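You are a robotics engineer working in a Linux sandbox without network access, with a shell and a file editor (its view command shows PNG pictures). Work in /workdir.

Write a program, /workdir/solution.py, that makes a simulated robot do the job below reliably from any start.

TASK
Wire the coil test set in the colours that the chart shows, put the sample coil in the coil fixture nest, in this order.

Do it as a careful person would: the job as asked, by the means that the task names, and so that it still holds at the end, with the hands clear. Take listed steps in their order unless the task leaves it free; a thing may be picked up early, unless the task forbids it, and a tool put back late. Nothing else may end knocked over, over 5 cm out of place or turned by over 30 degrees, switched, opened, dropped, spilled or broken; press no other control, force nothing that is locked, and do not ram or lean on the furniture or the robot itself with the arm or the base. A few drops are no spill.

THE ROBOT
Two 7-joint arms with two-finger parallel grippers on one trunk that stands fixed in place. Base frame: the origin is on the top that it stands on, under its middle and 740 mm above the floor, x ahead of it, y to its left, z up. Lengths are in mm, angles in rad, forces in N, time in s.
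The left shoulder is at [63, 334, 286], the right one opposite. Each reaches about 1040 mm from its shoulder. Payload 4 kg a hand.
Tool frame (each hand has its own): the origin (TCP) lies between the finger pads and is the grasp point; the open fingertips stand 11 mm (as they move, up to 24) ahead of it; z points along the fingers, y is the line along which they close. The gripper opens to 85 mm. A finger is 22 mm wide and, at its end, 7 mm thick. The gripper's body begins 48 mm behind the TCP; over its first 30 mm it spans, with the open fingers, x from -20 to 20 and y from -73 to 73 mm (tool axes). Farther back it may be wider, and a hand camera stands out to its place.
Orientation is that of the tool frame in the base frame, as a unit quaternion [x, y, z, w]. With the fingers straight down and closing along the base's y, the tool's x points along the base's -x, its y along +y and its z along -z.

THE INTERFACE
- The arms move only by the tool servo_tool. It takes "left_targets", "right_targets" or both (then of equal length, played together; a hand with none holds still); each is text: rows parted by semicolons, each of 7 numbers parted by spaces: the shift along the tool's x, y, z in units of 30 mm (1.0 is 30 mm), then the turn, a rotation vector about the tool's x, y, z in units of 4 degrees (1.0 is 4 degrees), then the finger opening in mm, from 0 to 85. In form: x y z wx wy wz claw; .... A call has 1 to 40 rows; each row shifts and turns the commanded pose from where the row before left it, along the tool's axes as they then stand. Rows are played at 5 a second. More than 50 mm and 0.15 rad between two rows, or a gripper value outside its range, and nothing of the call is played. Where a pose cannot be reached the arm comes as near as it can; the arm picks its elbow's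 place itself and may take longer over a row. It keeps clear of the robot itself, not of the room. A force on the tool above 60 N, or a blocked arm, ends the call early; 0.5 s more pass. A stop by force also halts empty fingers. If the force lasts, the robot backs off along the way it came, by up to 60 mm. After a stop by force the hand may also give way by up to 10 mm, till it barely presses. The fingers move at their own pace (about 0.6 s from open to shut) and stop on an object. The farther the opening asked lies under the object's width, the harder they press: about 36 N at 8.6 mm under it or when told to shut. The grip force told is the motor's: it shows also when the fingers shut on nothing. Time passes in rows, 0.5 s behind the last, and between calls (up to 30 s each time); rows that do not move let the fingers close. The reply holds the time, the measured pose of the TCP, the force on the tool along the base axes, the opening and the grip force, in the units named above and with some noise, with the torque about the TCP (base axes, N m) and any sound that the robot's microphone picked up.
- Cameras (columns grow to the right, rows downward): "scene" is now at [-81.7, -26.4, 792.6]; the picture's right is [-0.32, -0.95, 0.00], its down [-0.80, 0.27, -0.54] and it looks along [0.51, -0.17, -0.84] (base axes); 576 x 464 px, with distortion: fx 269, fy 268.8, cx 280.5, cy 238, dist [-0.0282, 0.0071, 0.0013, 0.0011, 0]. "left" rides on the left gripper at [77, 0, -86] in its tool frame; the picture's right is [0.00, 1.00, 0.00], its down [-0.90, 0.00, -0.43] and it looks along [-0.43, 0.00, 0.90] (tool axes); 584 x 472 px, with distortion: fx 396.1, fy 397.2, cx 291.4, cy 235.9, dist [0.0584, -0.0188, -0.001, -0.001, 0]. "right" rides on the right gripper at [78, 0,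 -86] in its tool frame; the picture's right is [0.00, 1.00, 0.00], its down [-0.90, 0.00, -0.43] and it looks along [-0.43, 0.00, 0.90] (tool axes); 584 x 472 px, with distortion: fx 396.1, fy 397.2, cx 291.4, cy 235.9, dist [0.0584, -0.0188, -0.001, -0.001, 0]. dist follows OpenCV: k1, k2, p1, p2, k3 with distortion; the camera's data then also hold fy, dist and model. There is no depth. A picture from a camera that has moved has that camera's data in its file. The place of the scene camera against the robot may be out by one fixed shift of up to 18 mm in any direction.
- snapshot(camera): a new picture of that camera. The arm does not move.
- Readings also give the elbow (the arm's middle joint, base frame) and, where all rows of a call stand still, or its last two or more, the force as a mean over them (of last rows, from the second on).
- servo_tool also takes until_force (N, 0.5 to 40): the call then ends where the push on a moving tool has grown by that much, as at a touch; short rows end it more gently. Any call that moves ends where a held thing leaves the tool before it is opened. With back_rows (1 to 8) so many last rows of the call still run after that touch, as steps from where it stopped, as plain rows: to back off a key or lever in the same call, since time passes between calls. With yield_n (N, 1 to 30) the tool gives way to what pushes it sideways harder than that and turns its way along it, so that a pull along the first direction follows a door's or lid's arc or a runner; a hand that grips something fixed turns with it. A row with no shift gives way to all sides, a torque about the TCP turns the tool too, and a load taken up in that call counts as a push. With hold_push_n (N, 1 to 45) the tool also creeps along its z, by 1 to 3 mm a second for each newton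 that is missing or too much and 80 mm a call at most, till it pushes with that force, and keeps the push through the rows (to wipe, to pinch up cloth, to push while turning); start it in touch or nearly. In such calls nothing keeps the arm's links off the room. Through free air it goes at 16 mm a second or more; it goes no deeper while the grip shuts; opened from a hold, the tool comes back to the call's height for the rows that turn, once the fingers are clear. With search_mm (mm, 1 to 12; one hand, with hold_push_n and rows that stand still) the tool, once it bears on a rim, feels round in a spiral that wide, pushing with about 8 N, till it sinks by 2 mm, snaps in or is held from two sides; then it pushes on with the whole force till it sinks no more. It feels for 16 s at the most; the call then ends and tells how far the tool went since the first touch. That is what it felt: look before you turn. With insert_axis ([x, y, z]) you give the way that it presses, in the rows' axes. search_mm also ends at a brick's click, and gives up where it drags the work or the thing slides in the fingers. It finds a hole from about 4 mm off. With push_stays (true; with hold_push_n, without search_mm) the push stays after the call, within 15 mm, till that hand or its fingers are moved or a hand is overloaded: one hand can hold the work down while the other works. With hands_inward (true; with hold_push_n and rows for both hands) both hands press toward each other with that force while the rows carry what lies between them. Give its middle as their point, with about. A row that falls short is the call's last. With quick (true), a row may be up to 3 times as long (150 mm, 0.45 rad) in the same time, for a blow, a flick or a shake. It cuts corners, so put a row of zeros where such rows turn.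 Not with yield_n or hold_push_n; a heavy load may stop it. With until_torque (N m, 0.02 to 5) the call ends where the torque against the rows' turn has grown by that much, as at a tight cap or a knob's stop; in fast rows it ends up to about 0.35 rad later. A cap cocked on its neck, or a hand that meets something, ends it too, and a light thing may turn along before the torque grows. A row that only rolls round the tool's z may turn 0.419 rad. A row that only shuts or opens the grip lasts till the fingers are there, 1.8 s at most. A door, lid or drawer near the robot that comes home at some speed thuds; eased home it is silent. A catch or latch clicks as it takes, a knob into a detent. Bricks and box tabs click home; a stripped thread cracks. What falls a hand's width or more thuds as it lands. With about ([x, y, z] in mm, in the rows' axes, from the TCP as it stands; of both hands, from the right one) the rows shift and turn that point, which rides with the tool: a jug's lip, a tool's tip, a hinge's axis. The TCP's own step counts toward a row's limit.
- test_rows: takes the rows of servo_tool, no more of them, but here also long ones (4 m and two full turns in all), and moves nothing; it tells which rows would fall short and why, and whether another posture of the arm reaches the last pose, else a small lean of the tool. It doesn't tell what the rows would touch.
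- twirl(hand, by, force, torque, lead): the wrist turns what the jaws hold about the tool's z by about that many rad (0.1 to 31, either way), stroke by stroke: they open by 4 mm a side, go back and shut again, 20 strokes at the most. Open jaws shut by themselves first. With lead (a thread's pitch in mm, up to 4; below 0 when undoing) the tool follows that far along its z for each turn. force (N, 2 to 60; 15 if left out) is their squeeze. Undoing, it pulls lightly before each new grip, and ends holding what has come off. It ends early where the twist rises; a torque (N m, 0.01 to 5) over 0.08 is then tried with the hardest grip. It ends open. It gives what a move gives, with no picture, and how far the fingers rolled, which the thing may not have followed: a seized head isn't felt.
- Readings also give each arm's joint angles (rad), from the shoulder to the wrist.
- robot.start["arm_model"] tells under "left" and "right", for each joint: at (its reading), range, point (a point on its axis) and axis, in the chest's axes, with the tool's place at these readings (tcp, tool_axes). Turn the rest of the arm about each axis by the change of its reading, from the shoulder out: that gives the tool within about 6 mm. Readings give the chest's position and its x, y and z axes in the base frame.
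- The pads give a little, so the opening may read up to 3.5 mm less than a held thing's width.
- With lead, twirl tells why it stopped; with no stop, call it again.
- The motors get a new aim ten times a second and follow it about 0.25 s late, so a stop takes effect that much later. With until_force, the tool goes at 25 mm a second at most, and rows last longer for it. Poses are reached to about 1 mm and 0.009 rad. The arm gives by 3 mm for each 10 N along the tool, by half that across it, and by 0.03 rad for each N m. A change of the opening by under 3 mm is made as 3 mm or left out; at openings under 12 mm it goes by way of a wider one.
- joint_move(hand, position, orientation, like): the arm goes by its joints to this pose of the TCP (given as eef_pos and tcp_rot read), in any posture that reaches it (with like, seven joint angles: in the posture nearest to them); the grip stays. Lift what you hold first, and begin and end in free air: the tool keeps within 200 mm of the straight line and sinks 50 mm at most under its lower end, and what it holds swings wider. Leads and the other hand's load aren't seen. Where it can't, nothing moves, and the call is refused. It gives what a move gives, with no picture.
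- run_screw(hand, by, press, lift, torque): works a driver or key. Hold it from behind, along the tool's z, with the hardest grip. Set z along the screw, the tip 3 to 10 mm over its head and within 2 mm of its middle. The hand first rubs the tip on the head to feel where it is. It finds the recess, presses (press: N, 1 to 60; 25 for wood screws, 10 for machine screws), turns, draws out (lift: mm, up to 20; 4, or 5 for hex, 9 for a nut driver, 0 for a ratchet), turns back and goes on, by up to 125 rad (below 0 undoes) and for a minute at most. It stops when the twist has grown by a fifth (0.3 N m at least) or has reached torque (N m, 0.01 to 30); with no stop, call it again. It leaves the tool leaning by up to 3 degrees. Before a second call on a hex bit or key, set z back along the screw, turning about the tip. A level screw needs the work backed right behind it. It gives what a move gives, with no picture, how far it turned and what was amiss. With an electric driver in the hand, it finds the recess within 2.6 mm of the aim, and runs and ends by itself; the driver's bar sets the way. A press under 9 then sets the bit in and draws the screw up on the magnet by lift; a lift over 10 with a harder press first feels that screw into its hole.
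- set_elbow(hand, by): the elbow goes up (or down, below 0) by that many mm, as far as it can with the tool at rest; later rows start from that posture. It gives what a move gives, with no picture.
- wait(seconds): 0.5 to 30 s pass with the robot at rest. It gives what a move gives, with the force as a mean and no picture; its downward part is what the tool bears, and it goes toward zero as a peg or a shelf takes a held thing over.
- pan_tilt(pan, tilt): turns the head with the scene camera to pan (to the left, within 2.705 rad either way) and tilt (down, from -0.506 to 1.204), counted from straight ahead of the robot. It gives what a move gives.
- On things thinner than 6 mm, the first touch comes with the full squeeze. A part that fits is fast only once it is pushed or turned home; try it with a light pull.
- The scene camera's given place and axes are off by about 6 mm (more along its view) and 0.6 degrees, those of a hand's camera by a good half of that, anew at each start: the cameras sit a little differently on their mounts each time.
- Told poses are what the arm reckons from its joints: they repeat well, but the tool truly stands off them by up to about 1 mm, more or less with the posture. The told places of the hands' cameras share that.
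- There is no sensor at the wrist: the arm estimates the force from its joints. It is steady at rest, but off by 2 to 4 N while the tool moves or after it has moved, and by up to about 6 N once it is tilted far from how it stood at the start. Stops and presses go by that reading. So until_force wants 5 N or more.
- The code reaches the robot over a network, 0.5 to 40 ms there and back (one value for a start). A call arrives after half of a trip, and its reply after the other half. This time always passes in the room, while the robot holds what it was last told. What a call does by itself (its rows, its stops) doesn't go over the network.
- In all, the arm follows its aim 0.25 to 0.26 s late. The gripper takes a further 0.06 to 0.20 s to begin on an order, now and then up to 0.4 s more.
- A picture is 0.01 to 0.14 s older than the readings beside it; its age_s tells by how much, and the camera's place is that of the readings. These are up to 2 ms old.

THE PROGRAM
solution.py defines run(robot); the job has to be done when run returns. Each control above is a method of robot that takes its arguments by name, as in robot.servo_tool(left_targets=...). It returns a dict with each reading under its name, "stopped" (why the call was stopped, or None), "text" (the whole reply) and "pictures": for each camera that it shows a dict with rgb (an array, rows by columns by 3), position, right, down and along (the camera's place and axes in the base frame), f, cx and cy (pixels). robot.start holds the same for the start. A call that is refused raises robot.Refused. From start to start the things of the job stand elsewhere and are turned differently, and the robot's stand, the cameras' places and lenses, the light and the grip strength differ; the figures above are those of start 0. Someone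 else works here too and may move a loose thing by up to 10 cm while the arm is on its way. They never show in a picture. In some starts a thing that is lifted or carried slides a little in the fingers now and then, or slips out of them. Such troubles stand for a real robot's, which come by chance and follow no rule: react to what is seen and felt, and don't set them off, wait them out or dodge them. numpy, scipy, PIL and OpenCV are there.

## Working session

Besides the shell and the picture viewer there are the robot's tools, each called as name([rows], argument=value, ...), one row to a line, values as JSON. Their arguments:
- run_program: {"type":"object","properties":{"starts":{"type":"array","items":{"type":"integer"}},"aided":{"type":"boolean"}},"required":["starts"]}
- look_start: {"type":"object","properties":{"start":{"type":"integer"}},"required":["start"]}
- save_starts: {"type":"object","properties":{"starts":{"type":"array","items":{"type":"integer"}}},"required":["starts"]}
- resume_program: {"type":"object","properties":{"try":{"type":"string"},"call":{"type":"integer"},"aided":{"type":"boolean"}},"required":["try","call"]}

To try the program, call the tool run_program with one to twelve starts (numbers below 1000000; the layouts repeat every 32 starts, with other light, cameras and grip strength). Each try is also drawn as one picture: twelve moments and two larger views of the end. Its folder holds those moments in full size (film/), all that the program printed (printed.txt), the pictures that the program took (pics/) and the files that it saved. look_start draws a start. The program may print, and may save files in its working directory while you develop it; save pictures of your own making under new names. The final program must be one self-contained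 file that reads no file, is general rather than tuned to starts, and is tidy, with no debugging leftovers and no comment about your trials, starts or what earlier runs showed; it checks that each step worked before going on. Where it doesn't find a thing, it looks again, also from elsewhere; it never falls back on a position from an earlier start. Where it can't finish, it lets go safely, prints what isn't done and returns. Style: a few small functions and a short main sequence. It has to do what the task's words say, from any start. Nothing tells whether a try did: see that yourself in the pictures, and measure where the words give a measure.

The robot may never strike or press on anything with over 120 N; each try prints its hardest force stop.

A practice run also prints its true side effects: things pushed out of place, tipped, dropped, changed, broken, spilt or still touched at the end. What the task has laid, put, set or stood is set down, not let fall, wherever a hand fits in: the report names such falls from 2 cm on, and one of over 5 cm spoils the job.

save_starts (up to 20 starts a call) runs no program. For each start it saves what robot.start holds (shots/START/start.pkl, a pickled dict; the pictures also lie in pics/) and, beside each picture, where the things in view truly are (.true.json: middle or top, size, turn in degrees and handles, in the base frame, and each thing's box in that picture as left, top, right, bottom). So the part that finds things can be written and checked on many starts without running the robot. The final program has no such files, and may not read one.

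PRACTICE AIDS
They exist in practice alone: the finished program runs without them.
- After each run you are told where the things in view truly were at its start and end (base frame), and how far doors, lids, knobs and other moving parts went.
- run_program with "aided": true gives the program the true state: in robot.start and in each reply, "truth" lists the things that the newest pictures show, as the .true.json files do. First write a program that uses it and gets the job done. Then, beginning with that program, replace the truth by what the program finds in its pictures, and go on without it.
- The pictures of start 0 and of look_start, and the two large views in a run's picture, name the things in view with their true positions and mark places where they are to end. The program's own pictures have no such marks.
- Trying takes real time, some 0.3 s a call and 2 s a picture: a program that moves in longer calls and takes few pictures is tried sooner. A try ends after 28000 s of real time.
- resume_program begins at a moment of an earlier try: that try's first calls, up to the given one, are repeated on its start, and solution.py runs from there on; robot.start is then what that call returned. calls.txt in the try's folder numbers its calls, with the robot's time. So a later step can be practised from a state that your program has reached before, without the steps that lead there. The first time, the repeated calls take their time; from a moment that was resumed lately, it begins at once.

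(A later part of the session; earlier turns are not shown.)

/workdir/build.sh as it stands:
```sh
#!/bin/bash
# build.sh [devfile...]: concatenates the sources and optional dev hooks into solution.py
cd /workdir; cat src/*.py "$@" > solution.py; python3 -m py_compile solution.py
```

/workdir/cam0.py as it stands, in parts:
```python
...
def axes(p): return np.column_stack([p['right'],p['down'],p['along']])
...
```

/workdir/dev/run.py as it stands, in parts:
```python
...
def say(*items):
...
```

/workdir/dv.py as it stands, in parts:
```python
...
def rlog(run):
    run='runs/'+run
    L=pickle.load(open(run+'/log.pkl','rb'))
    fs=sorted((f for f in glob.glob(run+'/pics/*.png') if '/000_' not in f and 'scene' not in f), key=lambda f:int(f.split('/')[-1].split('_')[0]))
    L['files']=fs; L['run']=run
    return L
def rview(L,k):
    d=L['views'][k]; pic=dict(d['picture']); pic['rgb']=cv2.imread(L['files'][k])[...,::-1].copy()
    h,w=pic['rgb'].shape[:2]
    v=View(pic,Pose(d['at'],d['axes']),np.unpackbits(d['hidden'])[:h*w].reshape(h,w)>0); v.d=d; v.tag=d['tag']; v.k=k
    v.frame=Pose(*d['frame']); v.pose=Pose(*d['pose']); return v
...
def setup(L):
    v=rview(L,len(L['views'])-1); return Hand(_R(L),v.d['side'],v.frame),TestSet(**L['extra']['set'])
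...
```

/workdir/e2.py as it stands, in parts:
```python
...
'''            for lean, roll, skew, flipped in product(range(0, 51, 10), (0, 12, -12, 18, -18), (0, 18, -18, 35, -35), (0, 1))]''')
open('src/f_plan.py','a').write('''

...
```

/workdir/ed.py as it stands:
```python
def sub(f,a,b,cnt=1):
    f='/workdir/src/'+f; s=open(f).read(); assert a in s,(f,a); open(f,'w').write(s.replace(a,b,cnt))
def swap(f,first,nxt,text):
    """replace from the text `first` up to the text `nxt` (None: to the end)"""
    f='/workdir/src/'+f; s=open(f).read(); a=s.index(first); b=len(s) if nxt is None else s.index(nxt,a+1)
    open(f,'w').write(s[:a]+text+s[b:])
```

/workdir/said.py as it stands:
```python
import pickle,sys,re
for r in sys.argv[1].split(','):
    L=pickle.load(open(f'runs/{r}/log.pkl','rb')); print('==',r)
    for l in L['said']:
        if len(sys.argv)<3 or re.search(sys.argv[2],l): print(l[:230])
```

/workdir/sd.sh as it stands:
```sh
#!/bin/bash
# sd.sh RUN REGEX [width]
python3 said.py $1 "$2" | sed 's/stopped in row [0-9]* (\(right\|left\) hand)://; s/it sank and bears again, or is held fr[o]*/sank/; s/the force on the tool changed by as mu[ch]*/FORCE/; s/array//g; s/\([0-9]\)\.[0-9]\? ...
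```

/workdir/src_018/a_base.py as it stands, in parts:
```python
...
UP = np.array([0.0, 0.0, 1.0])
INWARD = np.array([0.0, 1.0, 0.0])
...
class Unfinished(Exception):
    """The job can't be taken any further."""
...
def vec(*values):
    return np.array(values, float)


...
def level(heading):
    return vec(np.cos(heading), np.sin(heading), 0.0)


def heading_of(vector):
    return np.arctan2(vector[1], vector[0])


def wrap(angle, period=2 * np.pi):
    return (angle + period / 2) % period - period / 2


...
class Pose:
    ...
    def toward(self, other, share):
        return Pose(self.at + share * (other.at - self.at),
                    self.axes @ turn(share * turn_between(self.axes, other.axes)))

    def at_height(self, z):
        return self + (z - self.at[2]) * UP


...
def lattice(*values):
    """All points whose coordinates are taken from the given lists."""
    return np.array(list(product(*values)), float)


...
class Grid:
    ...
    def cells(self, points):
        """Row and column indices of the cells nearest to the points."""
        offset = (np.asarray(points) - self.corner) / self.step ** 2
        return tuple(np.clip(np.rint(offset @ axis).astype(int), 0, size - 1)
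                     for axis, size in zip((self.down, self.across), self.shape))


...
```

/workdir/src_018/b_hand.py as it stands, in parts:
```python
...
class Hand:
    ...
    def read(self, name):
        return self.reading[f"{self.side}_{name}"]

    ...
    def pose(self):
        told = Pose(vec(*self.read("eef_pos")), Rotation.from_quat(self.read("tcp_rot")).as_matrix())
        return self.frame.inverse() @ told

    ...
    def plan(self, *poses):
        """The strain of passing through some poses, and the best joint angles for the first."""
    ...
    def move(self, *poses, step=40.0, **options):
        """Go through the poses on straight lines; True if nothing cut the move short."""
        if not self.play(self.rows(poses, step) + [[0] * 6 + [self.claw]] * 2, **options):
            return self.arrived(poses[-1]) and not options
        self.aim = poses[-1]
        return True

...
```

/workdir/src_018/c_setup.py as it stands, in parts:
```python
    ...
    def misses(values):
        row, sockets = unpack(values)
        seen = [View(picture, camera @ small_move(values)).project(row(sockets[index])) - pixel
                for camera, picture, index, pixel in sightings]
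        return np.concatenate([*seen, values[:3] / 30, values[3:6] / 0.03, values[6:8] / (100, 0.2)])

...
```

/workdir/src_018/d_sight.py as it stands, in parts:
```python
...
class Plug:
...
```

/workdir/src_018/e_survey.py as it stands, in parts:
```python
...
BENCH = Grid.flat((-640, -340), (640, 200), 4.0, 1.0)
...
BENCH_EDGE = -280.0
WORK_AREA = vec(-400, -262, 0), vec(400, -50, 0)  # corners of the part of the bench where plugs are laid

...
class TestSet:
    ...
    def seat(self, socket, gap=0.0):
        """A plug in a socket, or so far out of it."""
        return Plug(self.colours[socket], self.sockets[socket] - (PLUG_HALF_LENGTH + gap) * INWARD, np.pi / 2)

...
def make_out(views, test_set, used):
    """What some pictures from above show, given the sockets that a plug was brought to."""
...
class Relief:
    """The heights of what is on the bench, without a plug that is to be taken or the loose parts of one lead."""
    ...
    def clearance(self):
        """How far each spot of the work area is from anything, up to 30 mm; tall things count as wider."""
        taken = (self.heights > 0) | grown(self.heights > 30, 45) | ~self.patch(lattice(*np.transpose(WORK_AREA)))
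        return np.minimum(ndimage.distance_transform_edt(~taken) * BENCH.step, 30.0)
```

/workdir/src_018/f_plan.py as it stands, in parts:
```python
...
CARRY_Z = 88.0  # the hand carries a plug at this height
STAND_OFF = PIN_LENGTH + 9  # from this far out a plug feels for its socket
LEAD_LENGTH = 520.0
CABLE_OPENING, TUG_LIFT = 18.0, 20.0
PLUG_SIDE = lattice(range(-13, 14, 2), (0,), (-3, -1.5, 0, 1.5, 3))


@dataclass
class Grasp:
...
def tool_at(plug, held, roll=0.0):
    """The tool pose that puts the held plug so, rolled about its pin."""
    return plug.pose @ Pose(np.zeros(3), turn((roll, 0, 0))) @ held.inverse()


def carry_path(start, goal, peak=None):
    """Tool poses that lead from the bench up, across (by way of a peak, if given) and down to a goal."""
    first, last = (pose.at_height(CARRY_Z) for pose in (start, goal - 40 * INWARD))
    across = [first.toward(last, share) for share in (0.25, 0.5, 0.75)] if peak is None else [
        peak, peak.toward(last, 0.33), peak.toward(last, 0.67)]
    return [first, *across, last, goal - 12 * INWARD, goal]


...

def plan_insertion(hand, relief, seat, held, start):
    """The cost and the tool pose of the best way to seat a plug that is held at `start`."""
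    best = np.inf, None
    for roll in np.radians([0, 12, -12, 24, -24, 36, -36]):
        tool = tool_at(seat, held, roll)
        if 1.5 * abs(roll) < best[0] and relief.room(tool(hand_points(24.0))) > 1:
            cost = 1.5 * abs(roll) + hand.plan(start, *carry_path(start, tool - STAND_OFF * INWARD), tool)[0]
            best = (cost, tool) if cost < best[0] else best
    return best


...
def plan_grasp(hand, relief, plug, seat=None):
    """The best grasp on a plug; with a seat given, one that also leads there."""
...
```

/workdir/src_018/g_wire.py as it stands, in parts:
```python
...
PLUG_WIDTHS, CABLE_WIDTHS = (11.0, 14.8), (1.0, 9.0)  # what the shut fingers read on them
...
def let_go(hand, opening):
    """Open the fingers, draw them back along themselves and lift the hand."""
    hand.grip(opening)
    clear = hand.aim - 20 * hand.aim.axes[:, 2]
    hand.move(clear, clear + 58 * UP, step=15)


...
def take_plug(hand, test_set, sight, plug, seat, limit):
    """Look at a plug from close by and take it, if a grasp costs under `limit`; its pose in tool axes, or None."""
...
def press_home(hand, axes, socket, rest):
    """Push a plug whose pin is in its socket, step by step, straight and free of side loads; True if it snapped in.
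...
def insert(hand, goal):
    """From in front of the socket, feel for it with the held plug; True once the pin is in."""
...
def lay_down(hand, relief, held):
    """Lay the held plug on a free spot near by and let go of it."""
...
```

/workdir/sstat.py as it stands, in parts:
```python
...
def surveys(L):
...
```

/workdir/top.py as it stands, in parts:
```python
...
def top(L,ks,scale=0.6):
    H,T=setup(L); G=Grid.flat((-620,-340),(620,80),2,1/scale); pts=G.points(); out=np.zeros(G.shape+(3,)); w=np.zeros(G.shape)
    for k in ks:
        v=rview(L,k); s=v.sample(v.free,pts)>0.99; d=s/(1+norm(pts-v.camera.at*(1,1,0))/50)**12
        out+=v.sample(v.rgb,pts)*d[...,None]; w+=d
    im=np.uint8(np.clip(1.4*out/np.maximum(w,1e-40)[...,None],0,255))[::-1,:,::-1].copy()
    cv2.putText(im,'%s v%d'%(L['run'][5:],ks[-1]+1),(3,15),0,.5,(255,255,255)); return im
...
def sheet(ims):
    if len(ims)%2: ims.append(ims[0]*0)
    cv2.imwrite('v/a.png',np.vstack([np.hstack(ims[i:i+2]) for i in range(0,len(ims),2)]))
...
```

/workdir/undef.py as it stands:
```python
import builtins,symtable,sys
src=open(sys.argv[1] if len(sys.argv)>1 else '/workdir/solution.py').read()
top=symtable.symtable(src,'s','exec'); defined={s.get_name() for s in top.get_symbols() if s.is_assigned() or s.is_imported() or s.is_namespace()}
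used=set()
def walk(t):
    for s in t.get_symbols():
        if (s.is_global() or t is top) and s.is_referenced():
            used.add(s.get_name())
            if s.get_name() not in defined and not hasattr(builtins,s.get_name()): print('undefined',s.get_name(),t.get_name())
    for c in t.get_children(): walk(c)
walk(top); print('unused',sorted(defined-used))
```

View /workdir/v/a.png

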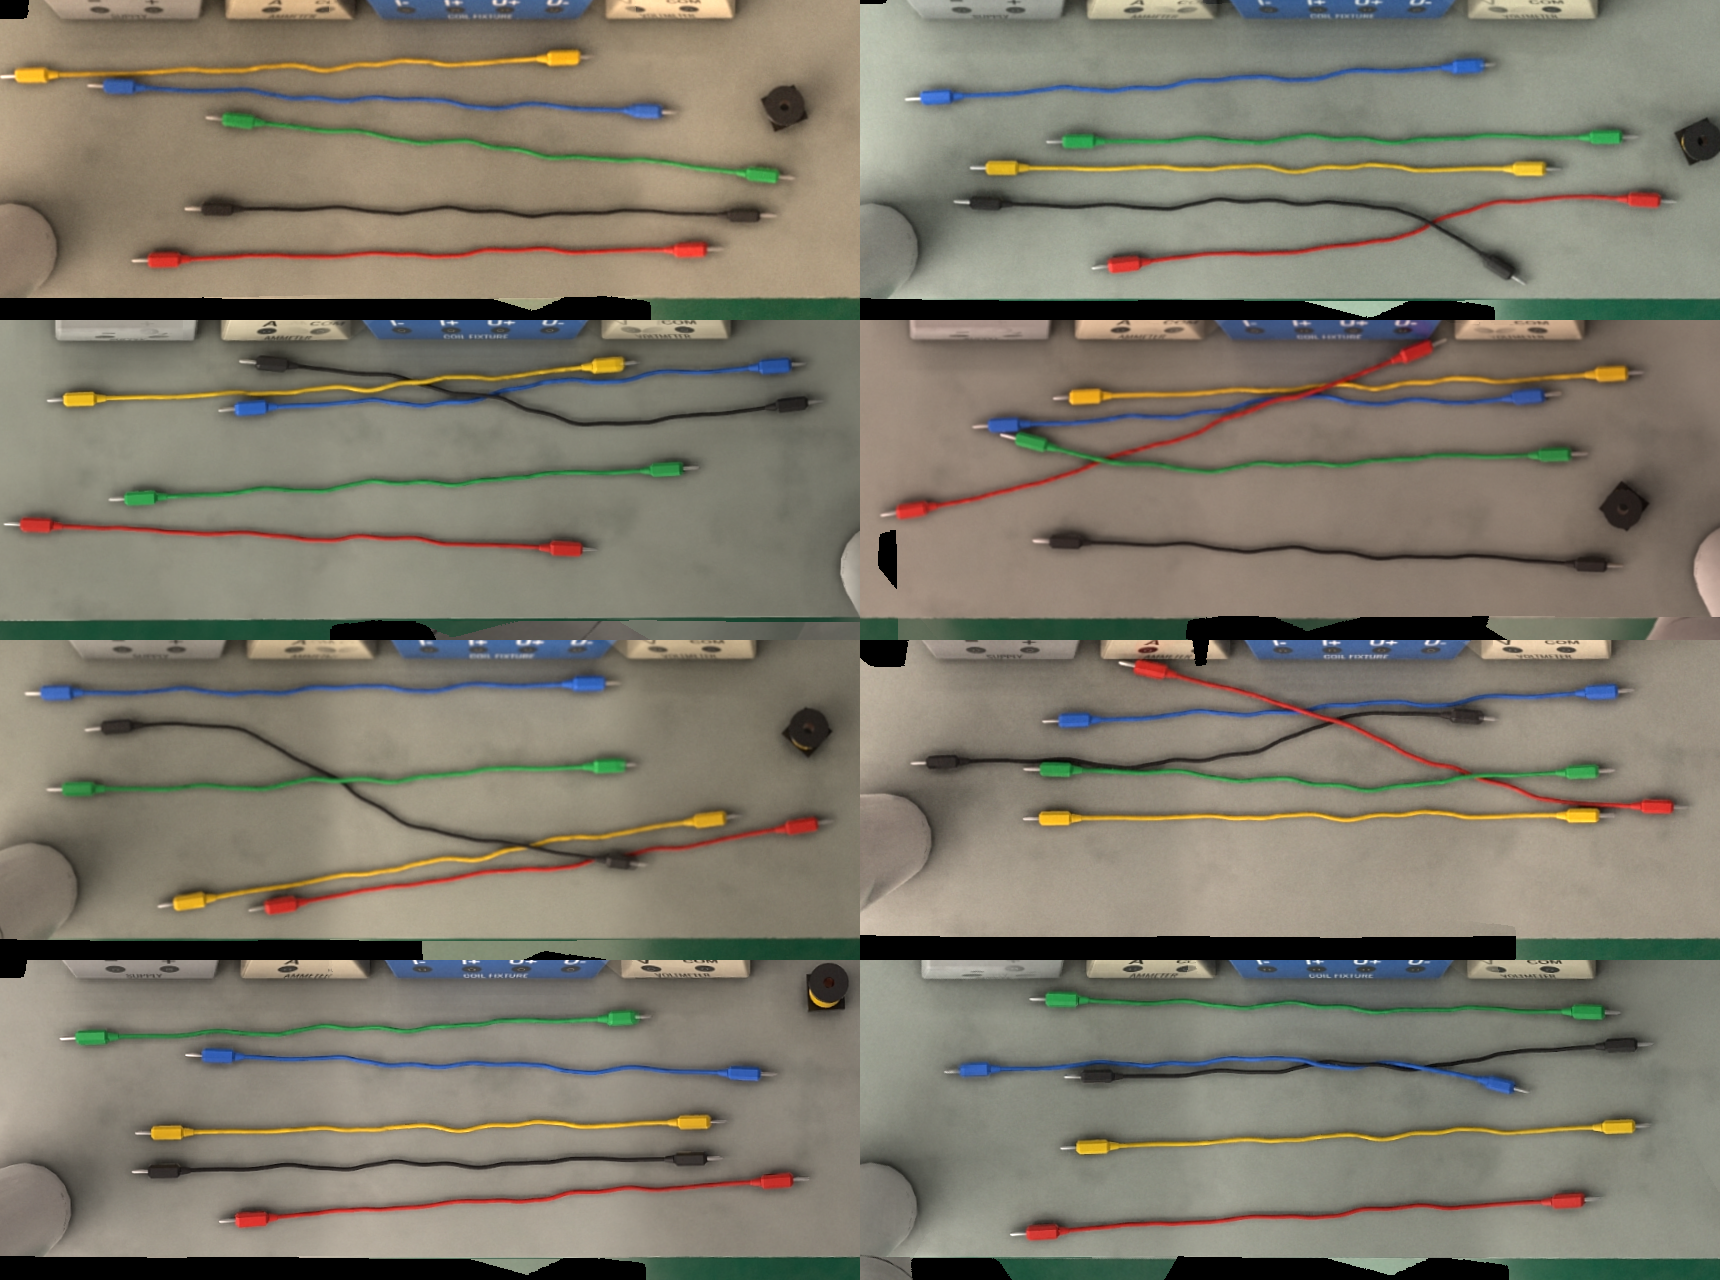

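```bash
cd /workdir && cat ed.py dev/pull.py && cat > t.py <<'E'
from ed import *
swap('src/f_plan.py','def carry_path','def plan_insertion','''def between(poses, count=3):
    """The poses after the first, with some more on the way from each to the next."""
    return [start.toward(end, k / count) for start, end in zip(poses, poses[1:]) for k in range(1, count + 1)]


def carry_path(start, goal):
    """Tool poses that lead from the bench up, across and down to a goal."""
    first, last = (pose.at_height(CARRY_Z) for pose in (start, goal - 40 * INWARD))
    return [first, *between([first, last], 4), goal - 12 * INWARD, goal]


def landing_spot(relief, start):
    """A free spot for the end of a lead that is laid out from a place, past the middle of the bench."""
    free, side = relief.clearance(), np.sign(WORK_MIDDLE[0] - start[0])

    def crowding(spot):
        line = spot + lattice(range(-30, 31, 5), (0,), (0,))
        return abs(spot[1] - WORK_MIDDLE[1]) / 10 - free[BENCH.cells(line)].mean()
    return min((vec(start[0] + side * LAID_LENGTH, y, 0) for y in range(-100, -221, -10)), key=crowding)


def hang_path(hand, held, far_end, spot, last):
    """Tool poses that peel the held lead off the bench till it hangs free, and lay it out from a spot to a last pose."""
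    first, best = hand.aim.at_height(CARRY_Z), (np.inf, None)
    start, end = (heading_of((pose @ held).axes[:, 0]) for pose in (first, last))
    for reach, share, pitch in product((0.7, 0.5, 0.3), (0, 0.5, 1), np.radians((0, 20, 40, 60))):
        heading = start + share * wrap(end - start)
        over = vec(first.at[0] + reach * (far_end[0] - first.at[0]), PEEL_Y, 0)
        tops = [tool_at(Plug("", at + HANG_Z * UP + DROOP * np.cos(pitch) * level(heading), heading, pitch), held)
                for at in (over, spot)]
        path = [first, *between([first, *tops, last])]
        cost = -3 * reach + abs(pitch - 0.5) + hand.plan(*path)[0]
        best = (cost, path) if cost < best[0] else best
    return best[1]


''')
sub('src/f_plan.py','LEAD_LENGTH = 520.0\n','''LEAD_LENGTH = 520.0
HANG_Z = 590.0  # a lead that is held at this height hangs clear of all on the bench
DROOP = 45.0  # how far a hanging lead stands out behind its plug
LAID_LENGTH = 430.0  # how far along the bench a lead reaches from a socket
PEEL_Y = -190.0
''')
sub('src/e_survey.py','WORK_AREA =','WORK_MIDDLE = vec(-80, -160, 0)\nWORK_AREA =')
E
python3 t.py
cat > dev/exp.py <<'E'


def plug_in(hand, test_set, relief, held, socket, far_end):
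    _, goal = plan_insertion(hand, relief, test_set.seat(socket), held, hand.aim)
    if goal is not None:
        way = carry_path(hand.aim, goal - STAND_OFF * INWARD)
        if far_end is not None:
            spot = landing_spot(relief, test_set.sockets[socket])
            high = hang_path(hand, held, far_end, spot, way[-3])
            say("hang", spot, high and [(p.at, p.axes[:, 2] * 100) for p in high[3:7:3]])
            for k in (0, 2, 3, 4, 7, 8):
                ok = hand.move(*high[k:{0: 2, 4: 7, 8: 10}.get(k, k + 1)], until_force=12)
                say("  leg", k, ok, hand); hand.robot.snapshot(camera="scene")
            way = way[-2:]
        carried, rest = hand.move(*way, until_force=12), hand.force
        say("carried", carried, hand)
        if carried and hand.width > PLUG_WIDTHS[0] and insert(hand, goal):
            snapped = press_home(hand, goal.axes, test_set.sockets[socket], rest)
            let_go(hand, 24.0)
            return snapped
    lay_down(hand, relief, held)
    return False


def work_on(hand, test_set, sight, misses, tugs):
    ways = []
    for plug in sight.loose:
        pair = [k for k, c in enumerate(test_set.colours) if c == plug.colour]
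        free = [k for k in pair if k not in sight.plugged]
        socket = max(free, key=lambda k: abs(test_set.sockets[k, 0] - WORK_MIDDLE[0]))
        other = next((p for p in sight.loose if p.colour == plug.colour and p is not plug), None)
        cost = plan_grasp(hand, Relief(test_set, sight, plug), plug, test_set.seat(socket)).cost
        lane = max(p.at[1] for p in sight.loose if p.colour == plug.colour)
        ways.append((cost - lane / 40 - 20 * (len(free) == 1) + 3 * misses[socket], cost, socket, plug, None if len(free) == 1 else other.at if other else -plug.at))
    say("costs", [(w[3].colour[:3], round(float(w[1]), 1)) for w in ways])
    _, cost, socket, plug, far_end = min(ways, key=lambda w: w[0])
    say("job", socket, plug, cost, far_end is not None)
    held = take_plug(hand, test_set, sight, plug, test_set.seat(socket), 20)
    if held is None:
        misses[socket] += 1
        if misses.sum() > 4: raise Unfinished("exp")
        return None, False
    return socket, plug_in(hand, test_set, Relief(test_set, sight, plug, without=plug.colour if far_end is not None else None), held, socket, far_end)
E
./build.sh dev/log.py dev/exp.py dev/run.py
```

```text
def sub(f,a,b,cnt=1):
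    f='/workdir/src/'+f; s=open(f).read(); assert a in s,(f,a); open(f,'w').write(s.replace(a,b,cnt))
def swap(f,first,nxt,text):
    """replace from the text `first` up to the text `nxt` (None: to the end)"""
    f='/workdir/src/'+f; s=open(f).read(); a=s.index(first); b=len(s) if nxt is None else s.index(nxt,a+1)
    open(f,'w').write(s[:a]+text+s[b:])


_standing_out = standing_out
def standing_out(hand, test_set):
    if 'pulled' not in LOG:
        k = LOG['pulled'] = int(hand.reading['clock']) % 10
        sight = Sight([], {j: test_set.seat(j) for j in range(10) if j != k}, None, cable_masks([]))
        grasp = plan_grasp(hand, Relief(test_set, sight), test_set.seat(k, 3))
        if grasp.cost < np.inf and pinch(hand, grasp.tool, grasp.opening, PLUG_WIDTHS):
            y = hand.pose.at[1]
            for _ in range(8):
                if y - hand.pose.at[1] > 3.5: break
                hand.move(hand.aim - 2 * INWARD, step=5)
            say("PULLED", k, y - hand.pose.at[1], hand)
            hand.move(hand.pose)
            let_go(hand, 24.0)
        hand.grip(OPEN)
    return _standing_out(hand, test_set)Traceback (most recent call last):
  File "/workdir/t.py", line 2, in <module>
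    swap('src/f_plan.py','def carry_path','def plan_insertion','''def between(poses, count=3):
    ~~~~^^^^^^^^^^^^^^^^^^^^^^^^^^^^^^^^^^^^^^^^^^^^^^^^^^^^^^^^^^^^^^^^^^^^^^^^^^^^^^^^^^^^^^
        """The poses after the first, with some more on the way from each to the next."""
        ^^^^^^^^^^^^^^^^^^^^^^^^^^^^^^^^^^^^^^^^^^^^^^^^^^^^^^^^^^^^^^^^^^^^^^^^^^^^^^^^^
    ...<33 lines>...
    
    
    ''')
    ^^^^
  File "/workdir/ed.py", line 5, in swap
    f='/workdir/src/'+f; s=open(f).read(); a=s.index(first); b=len(s) if nxt is None else s.index(nxt,a+1)
                           ~~~~^^^
FileNotFoundError: [Errno 2] No such file or directory: '/workdir/src/src/f_plan.py'
```

run_program(starts=[59,68,94], aided=true)

```text
start 59: the program ran to its end; ended at 66 s after 39 calls; force stops 0; side effects: none; picture: runs/020_start59/film.png
truly, at the start (base frame, mm): red lead middle [478.0, -334.0, 2.0]; red plug middle [211.0, -339.0, 7.0], turned 91.0 degrees; red plug middle [745.0, -329.0, 7.0], turned -89.0 degrees; black lead middle [530.0, -292.0, 2.0]; black plug middle [263.0, -289.0, 7.0], turned 89.0 degrees; black plug middle [797.0, -296.0, 7.0], turned -91.0 degrees; yellow lead middle [348.0, -148.0, 2.0]; yellow plug middle [81.0, -157.0, 7.0], turned 92.0 degrees; yellow plug middle [615.0, -139.0, 7.0], turned -88.0 degrees; green lead middle [550.0, -228.0, 2.0]; green plug middle [284.0, -201.0, 7.0], turned 84.0 degrees; green plug middle [815.0, -256.0, 7.0], turned -96.0 degrees; blue lead middle [434.0, -180.0, 2.0]; blue plug middle [167.0, -168.0, 7.0], turned 87.0 degrees; blue plug middle [701.0, -193.0, 7.0], turned -93.0 degrees; sample coil middle [834.0, -191.0, 21.0], turned -67.0 degrees
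truly, at the end (base frame, mm): red lead middle [478.0, -334.0, 2.0]; red plug middle [211.0, -339.0, 7.0], turned 91.0 degrees; red plug middle [745.0, -329.0, 7.0], turned -89.0 degrees; black lead middle [530.0, -292.0, 2.0]; black plug middle [263.0, -289.0, 7.0], turned 89.0 degrees; black plug middle [797.0, -296.0, 7.0], turned -91.0 degrees; yellow lead middle [348.0, -148.0, 2.0]; yellow plug middle [81.0, -157.0, 7.0], turned 92.0 degrees; yellow plug middle [615.0, -139.0, 7.0], turned -88.0 degrees; green lead middle [550.0, -228.0, 2.0]; green plug middle [284.0, -201.0, 7.0], turned 84.0 degrees; green plug middle [815.0, -256.0, 7.0], turned -96.0 degrees; blue lead middle [434.0, -180.0, 2.0]; blue plug middle [167.0, -168.0, 7.0], turned 87.0 degrees; blue plug middle [701.0, -193.0, 7.0], turned -93.0 degrees; sample coil middle [834.0, -191.0, 21.0], turned -67.0 degrees
Traceback (most recent call last):
  File "solution.py", line 1666, in run
    main(Spy(robot))
    ~~~~^^^^^^^^^^^^
  File "solution.py", line 1628, in run
    sight = wire(hand, test_set)
  File "solution.py", line 1514, in wire
    socket, seated = work_on(hand, test_set, sight, misses, tugs)
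                     ~~~~~~~^^^^^^^^^^^^^^^^^^^^^^^^^^^^^^^^^^^^^
  File "solution.py", line 1700, in work_on
    socket = max(free, key=lambda k: abs(test_set.sockets[k, 0] - WORK_MIDDLE[0]))
  File "solution.py", line 1700, in <lambda>
    socket = max(free, key=lambda k: abs(test_set.sockets[k, 0] - WORK_MIDDLE[0]))
                                                                  ^^^^^^^^^^^
NameError: name 'WORK_MIDDLE' is not defined

start 68: the program ran to its end; ended at 79 s after 43 calls; force stops 0; side effects: none; picture: runs/020_start68/film.png
truly, at the start (base frame, mm): red lead middle [645.0, 296.0, 2.0]; red plug middle [912.0, 284.0, 7.0], turned -93.0 degrees; red plug middle [379.0, 308.0, 7.0], turned 87.0 degrees; black lead middle [415.0, 161.0, 3.0]; black plug middle [678.0, 124.0, 7.0], turned -95.0 degrees; black plug middle [152.0, 166.0, 7.0], turned 97.0 degrees; yellow lead middle [603.0, 146.0, 3.0]; yellow plug middle [870.0, 158.0, 7.0], turned -88.0 degrees; yellow plug middle [337.0, 127.0, 7.0], turned 94.0 degrees; green lead middle [541.0, 243.0, 2.0]; green plug middle [275.0, 230.0, 7.0], turned 93.0 degrees; blue lead middle [433.0, 150.0, 2.0]; blue plug middle [699.0, 168.0, 7.0], turned -86.0 degrees; blue plug middle [168.0, 128.0, 7.0], turned 94.0 degrees; sample coil middle [98.0, -4.0, 21.0], turned -117.0 degrees; coil fixture nest top [470.0, 45.0, 62.0], turned 180.0 degrees
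truly, at the end (base frame, mm): red lead middle [645.0, 296.0, 2.0]; red plug middle [912.0, 284.0, 7.0], turned -93.0 degrees; red plug middle [379.0, 308.0, 7.0], turned 87.0 degrees; black lead middle [415.0, 161.0, 3.0]; black plug middle [678.0, 124.0, 7.0], turned -95.0 degrees; black plug middle [152.0, 166.0, 7.0], turned 97.0 degrees; yellow lead middle [603.0, 146.0, 3.0]; yellow plug middle [870.0, 158.0, 7.0], turned -88.0 degrees; yellow plug middle [337.0, 127.0, 7.0], turned 94.0 degrees; green lead middle [541.0, 243.0, 2.0]; green plug middle [808.0, 257.0, 7.0], turned -87.0 degrees; green plug middle [275.0, 230.0, 7.0], turned 93.0 degrees; blue lead middle [433.0, 150.0, 2.0]; blue plug middle [168.0, 128.0, 7.0], turned 94.0 degrees; sample coil middle [98.0, -4.0, 21.0], turned -117.0 degrees; coil fixture nest top [470.0, 45.0, 62.0], turned 180.0 degrees
Traceback (most recent call last):
  File "solution.py", line 1666, in run
    main(Spy(robot))
    ~~~~^^^^^^^^^^^^
  File "solution.py", line 1628, in run
    sight = wire(hand, test_set)
  File "solution.py", line 1514, in wire
    socket, seated = work_on(hand, test_set, sight, misses, tugs)
                     ~~~~~~~^^^^^^^^^^^^^^^^^^^^^^^^^^^^^^^^^^^^^
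  File "solution.py", line 1700, in work_on
    socket = max(free, key=lambda k: abs(test_set.sockets[k, 0] - WORK_MIDDLE[0]))
  File "solution.py", line 1700, in <lambda>
    socket = max(free, key=lambda k: abs(test_set.sockets[k, 0] - WORK_MIDDLE[0]))
                                                                  ^^^^^^^^^^^
NameError: name 'WORK_MIDDLE' is not defined

start 94: the program ran to its end; ended at 81 s after 41 calls; force stops 0; side effects: none; picture: runs/020_start94/film.png
truly, at the start (base frame, mm): red lead middle [634.0, 199.0, 4.0]; red plug middle [891.0, 269.0, 7.0], turned -82.0 degrees; red plug middle [381.0, 112.0, 7.0], turned 111.0 degrees; black lead middle [472.0, 312.0, 2.0]; black plug middle [738.0, 301.0, 7.0], turned -92.0 degrees; black plug middle [205.0, 324.0, 7.0], turned 88.0 degrees; yellow lead middle [451.0, 146.0, 2.0]; yellow plug middle [718.0, 158.0, 7.0], turned -88.0 degrees; yellow plug middle [184.0, 135.0, 7.0], turned 92.0 degrees; green lead middle [507.0, 221.0, 3.0]; green plug middle [771.0, 202.0, 7.0], turned -105.0 degrees; green plug middle [240.0, 215.0, 7.0], turned 92.0 degrees; blue lead middle [532.0, 168.0, 2.0]; blue plug middle [798.0, 186.0, 7.0], turned -88.0 degrees; blue plug middle [266.0, 157.0, 7.0], turned 95.0 degrees; sample coil middle [175.0, 266.0, 21.0], turned -129.0 degrees
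truly, at the end (base frame, mm): red lead middle [634.0, 199.0, 4.0]; red plug middle [891.0, 269.0, 7.0], turned -82.0 degrees; red plug middle [381.0, 112.0, 7.0], turned 111.0 degrees; black lead middle [472.0, 312.0, 2.0]; black plug middle [738.0, 301.0, 7.0], turned -92.0 degrees; black plug middle [205.0, 324.0, 7.0], turned 88.0 degrees; yellow lead middle [451.0, 146.0, 2.0]; yellow plug middle [718.0, 158.0, 7.0], turned -88.0 degrees; yellow plug middle [184.0, 135.0, 7.0], turned 92.0 degrees; green lead middle [507.0, 221.0, 3.0]; green plug middle [771.0, 202.0, 7.0], turned -105.0 degrees; green plug middle [240.0, 215.0, 7.0], turned 92.0 degrees; blue lead middle [532.0, 168.0, 2.0]; blue plug middle [798.0, 186.0, 7.0], turned -88.0 degrees; blue plug middle [266.0, 157.0, 7.0], turned 95.0 degrees; sample coil middle [175.0, 266.0, 21.0], turned -129.0 degrees
Traceback (most recent call last):
  File "solution.py", line 1666, in run
    main(Spy(robot))
    ~~~~^^^^^^^^^^^^
  File "solution.py", line 1628, in run
    sight = wire(hand, test_set)
  File "solution.py", line 1514, in wire
    socket, seated = work_on(hand, test_set, sight, misses, tugs)
                     ~~~~~~~^^^^^^^^^^^^^^^^^^^^^^^^^^^^^^^^^^^^^
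  File "solution.py", line 1700, in work_on
    socket = max(free, key=lambda k: abs(test_set.sockets[k, 0] - WORK_MIDDLE[0]))
  File "solution.py", line 1700, in <lambda>
    socket = max(free, key=lambda k: abs(test_set.sockets[k, 0] - WORK_MIDDLE[0]))
                                                                  ^^^^^^^^^^^
NameError: name 'WORK_MIDDLE' is not defined
```

```bash
cd /workdir && sed -i "s#'src/#'#g" t.py && python3 t.py && ./build.sh dev/log.py dev/exp.py dev/run.py && python3 undef.py; cat > t2.py <<'E'
from sstat import *
for run in ['018_start59','018_start68']:
    L=rlog(run); H,T=setup(L); a,b,_,used=next(surveys(L)); sight=make_out([rview(L,k) for k in range(a,b)],T,used)
    for plug in sight.loose:
        pair=[k for k,c in enumerate(T.colours) if c==plug.colour]; socket=max(pair,key=lambda k:abs(T.sockets[k,0]-WORK_MIDDLE[0]))
        other=next(p for p in sight.loose if p.colour==plug.colour and p is not plug)
        R=Relief(T,sight,plug); g=plan_grasp(H,R,plug,T.seat(socket))
        if g.tool is None: print(plug.colour,plug.at,'no grasp'); continue
        H.aim=g.tool; R=Relief(T,sight,plug,plug.colour); _,goal=plan_insertion(H,R,T.seat(socket),g.held,H.aim); way=carry_path(H.aim,goal-STAND_OFF*INWARD)
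        spot=landing_spot(R,T.sockets[socket]); t=time.time(); p=hang_path(H,g.held,other.at,spot,way[-3])
        print(plug.colour,plug.at,'%.1f'%g.cost,socket,spot,p and ([(q.at.round(),(q.axes[:,2]*100).round()) for q in p[3:7:3]],'%.1f'%H.plan(*p)[0]),'%.1fs'%(time.time()-t))
E
python3 t2.py | sed 's/array//g; s/  */ /g; s/\.,/,/g; s/\.\]/]/g'
```

```text
undefined reel_pose plug_in
unused []
yellow [-447. -56. 6.5] 2.8 3 [ 265.2 -170. 0. ] None 0.0s
red [-317. -239.5 6.5] 1.7 1 [ 105.2 -170. 0. ] ([(([ 55, -192, 592]), ([ 0, 98, -17])), (([ 105, -172, 592]), ([ -0, 98, -17]))], '1.3') 0.1s
blue [-358.5 -68. 6.5] no grasp
yellow [ 80. -38. 6.5] 1.6 3 [ 265.2 -170. 0. ] ([(([-185, -190, 598]), ([ 87, -0, -50])), (([ 266, -170, 598]), ([ 87, 0, -50]))], '0.0') 0.1s
black [-262. -187. 6.5] 1.7 0 [ 55.1 -170. 0. ] ([(([ 6, -192, 592]), ([ -0, 98, -17])), (([ 55, -172, 592]), ([ -0, 98, -17]))], '1.1') 0.0s
blue [166. -92. 6.5] 0.0 9 [-214.7 -150. 0. ] ([(([-188, -191, 601]), ([ 76, -7, -64])), (([-199, -151, 601]), ([ 76, -7, -64]))], '0.0') 0.1s
red [ 210.5 -229.5 6.5] 0.9 1 [ 105.2 -170. 0. ] ([(([-145, -190, 601]), ([ 77, 0, -64])), (([ 121, -170, 601]), ([ 77, 0, -64]))], '0.0') 0.1s
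green [-243. -100.5 6.5] 0.1 8 [-264.7 -150. 0. ] ([(([ 25, -192, 592]), ([ 0, 98, -17])), (([-265, -152, 592]), ([ -0, 98, -17]))], '0.7') 0.0s
green [ 282.5 -154.5 6.5] 0.1 8 [-264.7 -150. 0. ] ([(([ -69, -174, 607]), ([ 49, 41, -77])), (([-246, -134, 607]), ([ 49, 41, -77]))], '0.1') 0.1s
black [ 264. -194. 6.5] 1.3 0 [ 55.1 -170. 0. ] ([(([ -78, -192, 607]), ([ 50, -4, -87])), (([ 83, -172, 607]), ([ 50, -4, -87]))], '0.3') 0.1s
red [-443.5 -186. 6.5] 1.3 1 [ 100.6 -170. 0. ] ([(([ -93, -190, 606]), ([-77, 0, -64])), (([ 79, -170, 606]), ([-77, 0, -64]))], '0.0') 0.1s
yellow [-401.5 -60. 6.5] 0.2 3 [ 260.7 -160. 0. ] ([(([ -55, -190, 607]), ([-64, 0, -77])), (([ 236, -160, 607]), ([-64, 0, -77]))], '1.2') 0.1s
yellow [124. -27. 6.5] no grasp
blue [294.5 -28. 6.5] 1.9 9 [-219.2 -110. 0. ] None 0.0s
blue [-229.5 -68.5 6.5] 0.9 9 [-219.2 -110. 0. ] ([(([ 122, -191, 605]), ([-64, -6, -77])), (([-236, -111, 605]), ([-64, -6, -77]))], '0.2') 0.1s
green [-341. -158. 6.5] 0.3 8 [-269.1 -160. 0. ] ([(([ 16, -191, 601]), ([-76, -7, -64])), (([-285, -161, 601]), ([-76, -7, -64]))], '0.0') 0.1s
red [ 83.5 -208. 6.5] 0.3 1 [ 100.6 -170. 0. ] ([(([ -80, -189, 594]), ([ 0, 94, -34])), (([ 101, -169, 594]), ([ 0, 94, -34]))], '1.2') 0.0s
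green [ 188.5 -130. 6.5] 0.6 8 [-269.1 -160. 0. ] None 0.0s
black [309. -65.5 6.5] 1.6 0 [ 50.3 -170. 0. ] ([(([ -58, -180, 598]), ([ -0, 94, -34])), (([ 50, -160, 598]), ([ 0, 94, -34]))], '0.8') 0.1s
black [-209. -23.5 6.5] no grasp
```

```bash
cd /workdir && python3 - <<'E'
s=open('dev/exp.py').read()
s=s.replace("for k in (0, 2, 3, 4, 7, 8):","for k in (0, 2, 3, 4, 7, 8) if high else ():").replace("way = way[-2:]","way = way[-2:] if high else way")
open('dev/exp.py','w').write(s)
E
./build.sh dev/log.py dev/exp.py dev/run.py
```

```text
(no output)
```

run_program(starts=[59,68,94], aided=true)

```text
start 59: the program ran to its end; ended at 1378 s after 537 calls; force stops 0; side effects: none; picture: runs/021_start59/film.png
truly, at the start (base frame, mm): red lead middle [478.0, -334.0, 2.0]; red plug middle [211.0, -339.0, 7.0], turned 91.0 degrees; red plug middle [745.0, -329.0, 7.0], turned -89.0 degrees; black lead middle [530.0, -292.0, 2.0]; black plug middle [263.0, -289.0, 7.0], turned 89.0 degrees; black plug middle [797.0, -296.0, 7.0], turned -91.0 degrees; yellow lead middle [348.0, -148.0, 2.0]; yellow plug middle [81.0, -157.0, 7.0], turned 92.0 degrees; yellow plug middle [615.0, -139.0, 7.0], turned -88.0 degrees; green lead middle [550.0, -228.0, 2.0]; green plug middle [284.0, -201.0, 7.0], turned 84.0 degrees; green plug middle [815.0, -256.0, 7.0], turned -96.0 degrees; blue lead middle [434.0, -180.0, 2.0]; blue plug middle [167.0, -168.0, 7.0], turned 87.0 degrees; blue plug middle [701.0, -193.0, 7.0], turned -93.0 degrees; sample coil middle [834.0, -191.0, 21.0], turned -67.0 degrees
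truly, at the end (base frame, mm): red lead middle [252.0, -254.0, 13.0]; red plug middle [315.0, -113.0, 30.0], turned 0.0 degrees; red plug middle [205.0, -114.0, 30.0], turned 0.0 degrees; black lead middle [302.0, -234.0, 13.0]; black plug middle [461.0, -113.0, 30.0], turned 0.0 degrees; black plug middle [155.0, -113.0, 30.0], turned 0.0 degrees; yellow lead middle [523.0, -217.0, 7.0]; yellow plug middle [365.0, -113.0, 30.0], turned 0.0 degrees; yellow plug middle [750.0, -128.0, 7.0], turned -58.0 degrees; green lead middle [615.0, -252.0, 13.0]; green plug middle [695.0, -113.0, 30.0], turned 0.0 degrees; green plug middle [553.0, -113.0, 30.0], turned 0.0 degrees; blue lead middle [666.0, -252.0, 12.0]; blue plug middle [599.0, -113.0, 30.0], turned 0.0 degrees; blue plug middle [745.0, -113.0, 30.0], turned 0.0 degrees; sample coil middle [834.0, -191.0, 21.0], turned -67.0 degrees
Traceback (most recent call last):
  File "solution.py", line 1684, in run
    main(Spy(robot))
    ~~~~^^^^^^^^^^^^
  File "solution.py", line 1646, in run
    sight = wire(hand, test_set)
  File "solution.py", line 1532, in wire
    socket, seated = work_on(hand, test_set, sight, misses, tugs)
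                     ~~~~~~~^^^^^^^^^^^^^^^^^^^^^^^^^^^^^^^^^^^^^
  File "solution.py", line 1724, in work_on
    _, cost, socket, plug, far_end = min(ways, key=lambda w: w[0])
                                     ~~~^^^^^^^^^^^^^^^^^^^^^^^^^^
ValueError: min() iterable argument is empty

start 68: the program ran to its end; ended at 1453 s after 542 calls; force stops 0; side effects: none; picture: runs/021_start68/film.png
truly, at the start (base frame, mm): red lead middle [645.0, 296.0, 2.0]; red plug middle [912.0, 284.0, 7.0], turned -93.0 degrees; red plug middle [379.0, 308.0, 7.0], turned 87.0 degrees; black lead middle [415.0, 161.0, 3.0]; black plug middle [678.0, 124.0, 7.0], turned -95.0 degrees; black plug middle [152.0, 166.0, 7.0], turned 97.0 degrees; yellow lead middle [603.0, 146.0, 3.0]; yellow plug middle [870.0, 158.0, 7.0], turned -88.0 degrees; yellow plug middle [337.0, 127.0, 7.0], turned 94.0 degrees; green lead middle [541.0, 243.0, 2.0]; green plug middle [275.0, 230.0, 7.0], turned 93.0 degrees; blue lead middle [433.0, 150.0, 2.0]; blue plug middle [699.0, 168.0, 7.0], turned -86.0 degrees; blue plug middle [168.0, 128.0, 7.0], turned 94.0 degrees; sample coil middle [98.0, -4.0, 21.0], turned -117.0 degrees; coil fixture nest top [470.0, 45.0, 62.0], turned 180.0 degrees
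truly, at the end (base frame, mm): red plug middle [795.0, 113.0, 30.0], turned 180.0 degrees; red plug middle [685.0, 113.0, 30.0], turned -180.0 degrees; black lead middle [645.0, 193.0, 13.0]; black plug middle [539.0, 113.0, 30.0], turned -180.0 degrees; black plug middle [845.0, 113.0, 30.0], turned -179.0 degrees; yellow lead middle [512.0, 231.0, 8.0]; yellow plug middle [635.0, 113.0, 30.0], turned -180.0 degrees; yellow plug middle [493.0, 113.0, 30.0], turned -180.0 degrees; green lead middle [409.0, 240.0, 11.0]; green plug middle [447.0, 113.0, 30.0], turned 180.0 degrees; green plug middle [305.0, 113.0, 30.0], turned 180.0 degrees; blue lead middle [329.0, 253.0, 14.0]; blue plug middle [255.0, 113.0, 30.0], turned 180.0 degrees; blue plug middle [401.0, 113.0, 30.0], turned 180.0 degrees; sample coil middle [471.0, 46.0, 83.0], turned -89.0 degrees; coil fixture nest top [470.0, 45.0, 62.0], turned 180.0 degrees
The test set is wired and the coil is in its nest.

start 94: the program ran to its end; ended at 1400 s after 533 calls; force stops 0; side effects: none; picture: runs/021_start94/film.png
truly, at the start (base frame, mm): red lead middle [634.0, 199.0, 4.0]; red plug middle [891.0, 269.0, 7.0], turned -82.0 degrees; red plug middle [381.0, 112.0, 7.0], turned 111.0 degrees; black lead middle [472.0, 312.0, 2.0]; black plug middle [738.0, 301.0, 7.0], turned -92.0 degrees; black plug middle [205.0, 324.0, 7.0], turned 88.0 degrees; yellow lead middle [451.0, 146.0, 2.0]; yellow plug middle [718.0, 158.0, 7.0], turned -88.0 degrees; yellow plug middle [184.0, 135.0, 7.0], turned 92.0 degrees; green lead middle [507.0, 221.0, 3.0]; green plug middle [771.0, 202.0, 7.0], turned -105.0 degrees; green plug middle [240.0, 215.0, 7.0], turned 92.0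 degrees; blue lead middle [532.0, 168.0, 2.0]; blue plug middle [798.0, 186.0, 7.0], turned -88.0 degrees; blue plug middle [266.0, 157.0, 7.0], turned 95.0 degrees; sample coil middle [175.0, 266.0, 21.0], turned -129.0 degrees
truly, at the end (base frame, mm): red lead middle [638.0, 168.0, 28.0]; red plug middle [795.0, 113.0, 30.0], turned -179.0 degrees; red plug middle [685.0, 113.0, 30.0], turned -179.0 degrees; black lead middle [695.0, 234.0, 12.0]; black plug middle [845.0, 113.0, 30.0], turned -180.0 degrees; black plug middle [539.0, 113.0, 30.0], turned 180.0 degrees; yellow lead middle [450.0, 220.0, 7.0]; yellow plug middle [635.0, 113.0, 30.0], turned 180.0 degrees; yellow plug middle [190.0, 235.0, 7.0], turned 83.0 degrees; green lead middle [376.0, 252.0, 12.0]; green plug middle [305.0, 113.0, 30.0], turned 180.0 degrees; green plug middle [447.0, 113.0, 30.0], turned 180.0 degrees; blue lead middle [402.0, 195.0, 13.0]; blue plug middle [402.0, 113.0, 30.0], turned 179.0 degrees; blue plug middle [255.0, 113.0, 30.0], turned 180.0 degrees; sample coil middle [174.0, 266.0, 21.0], turned -132.0 degrees
Not done: exp
```

```bash
cd /workdir; ./sd.sh 021_start59,021_start68,021_start94 "job|hang|leg . False|carried F|laid|not seen|no grip" 130; python3 - <<'E'
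from top import *
ims=[]
for run in ['021_start59']:
    L=rlog(run)
    for a,b,_,_ in list(surveys(L))[1:11]: ims.append(top(L,range(a,b))[20:230,80:660]); cv2.putText(ims[-1],str(b),(3,15),0,.5,(255,255,255))
sheet(ims)
E
```

```text
== 021_start59
v14 job 9 blue[166 -92] h-5 s1.82 0.00 True
v16 hang [-214 -150 0 ] [([-188, -190, 601], [ 76, -3, -64]), ([-199, -150, 601], [ 76, -3, -64])]
v19 job 7 blue[-206 -148] h180 s2.00 0.08 False
v24 job 8 green[-243 -100] h175 s1.72 0.15 True
v26 hang [-264 -150 0 ] [([ 24, -191, 591], [ 0 , 98, -17]), ([-264, -151, 591], [ 0 , 98, -17])]
v29 job 6 green[-209 -159] h160 s1.57 0.15 False
v34 job 3 yellow[-447 -54] h185 s1.97 2.82 True
v36 hang [ 265 -160 0 ] None
v46 job 0 black[ 262 -195] h0 s1.50 1.27 True
v48 hang [ 55 -160 0] [([ -79, -189, 606], [ 50 , 1, -86]), ([ 83, -159, 606], [ 50 , 1, -86])]
v58 job 4 black[ -5 -158] h24 s1.44 2.08 False
v60 no grip [ 0 -0 -0] [#301 w17 F[-2, 2, 3] ]
v70 job 4 black[ -16 -150] h24 s1.68 0.44 False
v72 laid down [-69 -95 16] [#344 w12 F[0, 3, 2] FORCE ]
v82 job 4 black[-45 -94] h54 s1.61 0.12 False
v94 job 1 red[ 211 -228] h0 s1.82 0.95 True
v96 hang [ 105 -160 0 ] [([-144, -189, 601], [ 76, 1, -64]), ([ 120, -159, 601], [ 76, 1, -64])]
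v106 job 2 red[ 38 -155] h0 s1.98 0.76 False
v108 no grip [-0 -0 -0] [#472 w18 F[1, 2, 1] ]
v118 job 2 red[ 45 -148] h5 s2.00 0.68 False
== 021_start68
v16 job 9 blue[-230 -68] h185 s2.06 0.92 True
v18 hang [-219 -110 0 ] [([ 119, -191, 605 ], [-64, -4, -76]), ([-235, -111, 605 ], [-64, -4, -76])]
v25 job 7 blue[-142 -92] h169 s2.04 0.05 False
v32 job 3 yellow[-401 -60] h180 s2.07 0.24 True
v34 hang [ 260 -190 0 ] [([ -49, -172, 606], [-46, 44, -76]), ([ 242, -172, 606], [-46, 44, -76])]
v39 job 0 black[305 -86] h9 s1.63 1.74 True
v41 hang [ 50 -170 0 ] [([ -58, -180 , 597], [ -0 , 94 , -34]), ([ 50, -160 , 597], [ 0 , 94 , -34])]
v51 job 4 black[ -7 -180] h20 s1.66 1.19 False
v63 job 5 yellow[ 218 -202] h29 s1.97 0.64 False
v75 job 8 green[ 188 -130] h0 s1.59 0.61 True
v77 hang [-269 -140 0 ] None
v82 job 6 green[-293 -148] h175 s1.95 0.03 False
v89 job 1 red[-444 -184] h185 s1.66 1.26 True
v91 hang [ 100 -130 0 ] [([ -95, -189, 605], [-76, 2, -64]), ([ 78, -129, 605], [-76, 2, -64])]
v94 job 2 red[ 78 -151] h20 s1.92 0.27 False
v108 lowered [-0 0 0] [#534 w34 F[1, -1, 0] FORCE ]
== 021_start94
v16 job 1 red[-428 -169] h190 s2.01 0.61 True
v18 hang [ 94 -160 0 ] [([ -98, -193, 606], [-63, -9, -76]), ([ 70, -163, 606], [-63, -9, -76])]
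v21 job 2 red[ 78 -166] h9 s1.91 0.64 False
v26 job 3 yellow[-255 -58] h185 s2.05 0.12 True
v28 hang [ 254 -100 0 ] [([ 94, -170, 606], [-36, 34, -86]), ([234, -80, 606], [-36, 34, -86])]
v28 leg 0 False [#125 w12 F[3, -1, -5] FORCE ]
v28 leg 2 False [#127 w12 F[3, -2, -6] FORCE ]
v28 leg 3 False [#129 w12 F[3, -3, -6] FORCE ]
v28 leg 4 False [#131 w13 F[3, -2, -6] FORCE ]
v28 leg 7 False [#133 w13 F[7, -3, -9] FORCE ]
v28 leg 8 False [#135 w12 F[8, -3, -8] FORCE ]
v28 laid down [-227 -167 12] [#143 w12 F[0, 1, 2] FORCE ]
v31 job 3 yellow[-246 -167] h300 s1.53 0.00 True
v33 hang [ 254 -100 0 ] [([ 59, -166, 606], [-27, 41, -86]), ([239 , -76, 606], [-27, 41, -86])]
v36 job 9 blue[188 -58] h5 s1.82 0.80 True
v38 hang [-225 -180 0 ] None
v45 job 7 blue[-248 -92] h165 s1.98 0.28 False
v47 carried False [#243 w13 F[3, -1, 0] FORCE ]
v47 laid down [-76 -88 7] [#245 w12 F[3, -2,] ]
v50 job 7 blue[-79 -66] h100 s1.96 0.30 False
v52 carried False [#264 w13 F[4, -2, -1] FORCE ]
v52 laid down [-62 -76 7] [#266 w13 F[6, -2, 3] ]
v55 job 7 blue[-84 -71] h100 s1.96 0.05 False
v60 job 8 green[-278 -114] h330 s1.13 0.57 True
v62 hang [-275 -160 0 ] [([ 40, -183, 601], [-69, 31, -64]), ([-289, -153, 601], [-69, 31, -64])]
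v67 job 6 green[-197 -156] h155 s1.85 0.03 False
v79 job 0 black[-273 -235] h175 s1.78 0.63 True
v81 hang [ 44 -170 0 ] [([ 65, -186 , 606], [-49, 7, -86]), ([ 16, -166 , 606], [-49, 7, -86])]
v84 job 4 black[ 24 -182] h9 s1.32 0.50 False
v89 job 5 yellow[ 264 -134] h-5 s2.00 inf False
v96 job 5 yellow[ 263 -134] h180 s1.46 inf False
v101 job 5 yellow[ 265 -134] h-5 s1.83 inf False
v108 job 5 yellow[ 264 -134] h180 s1.46 inf False
v113 job 5 yellow[ 264 -134] h-5 s1.84 inf False
```

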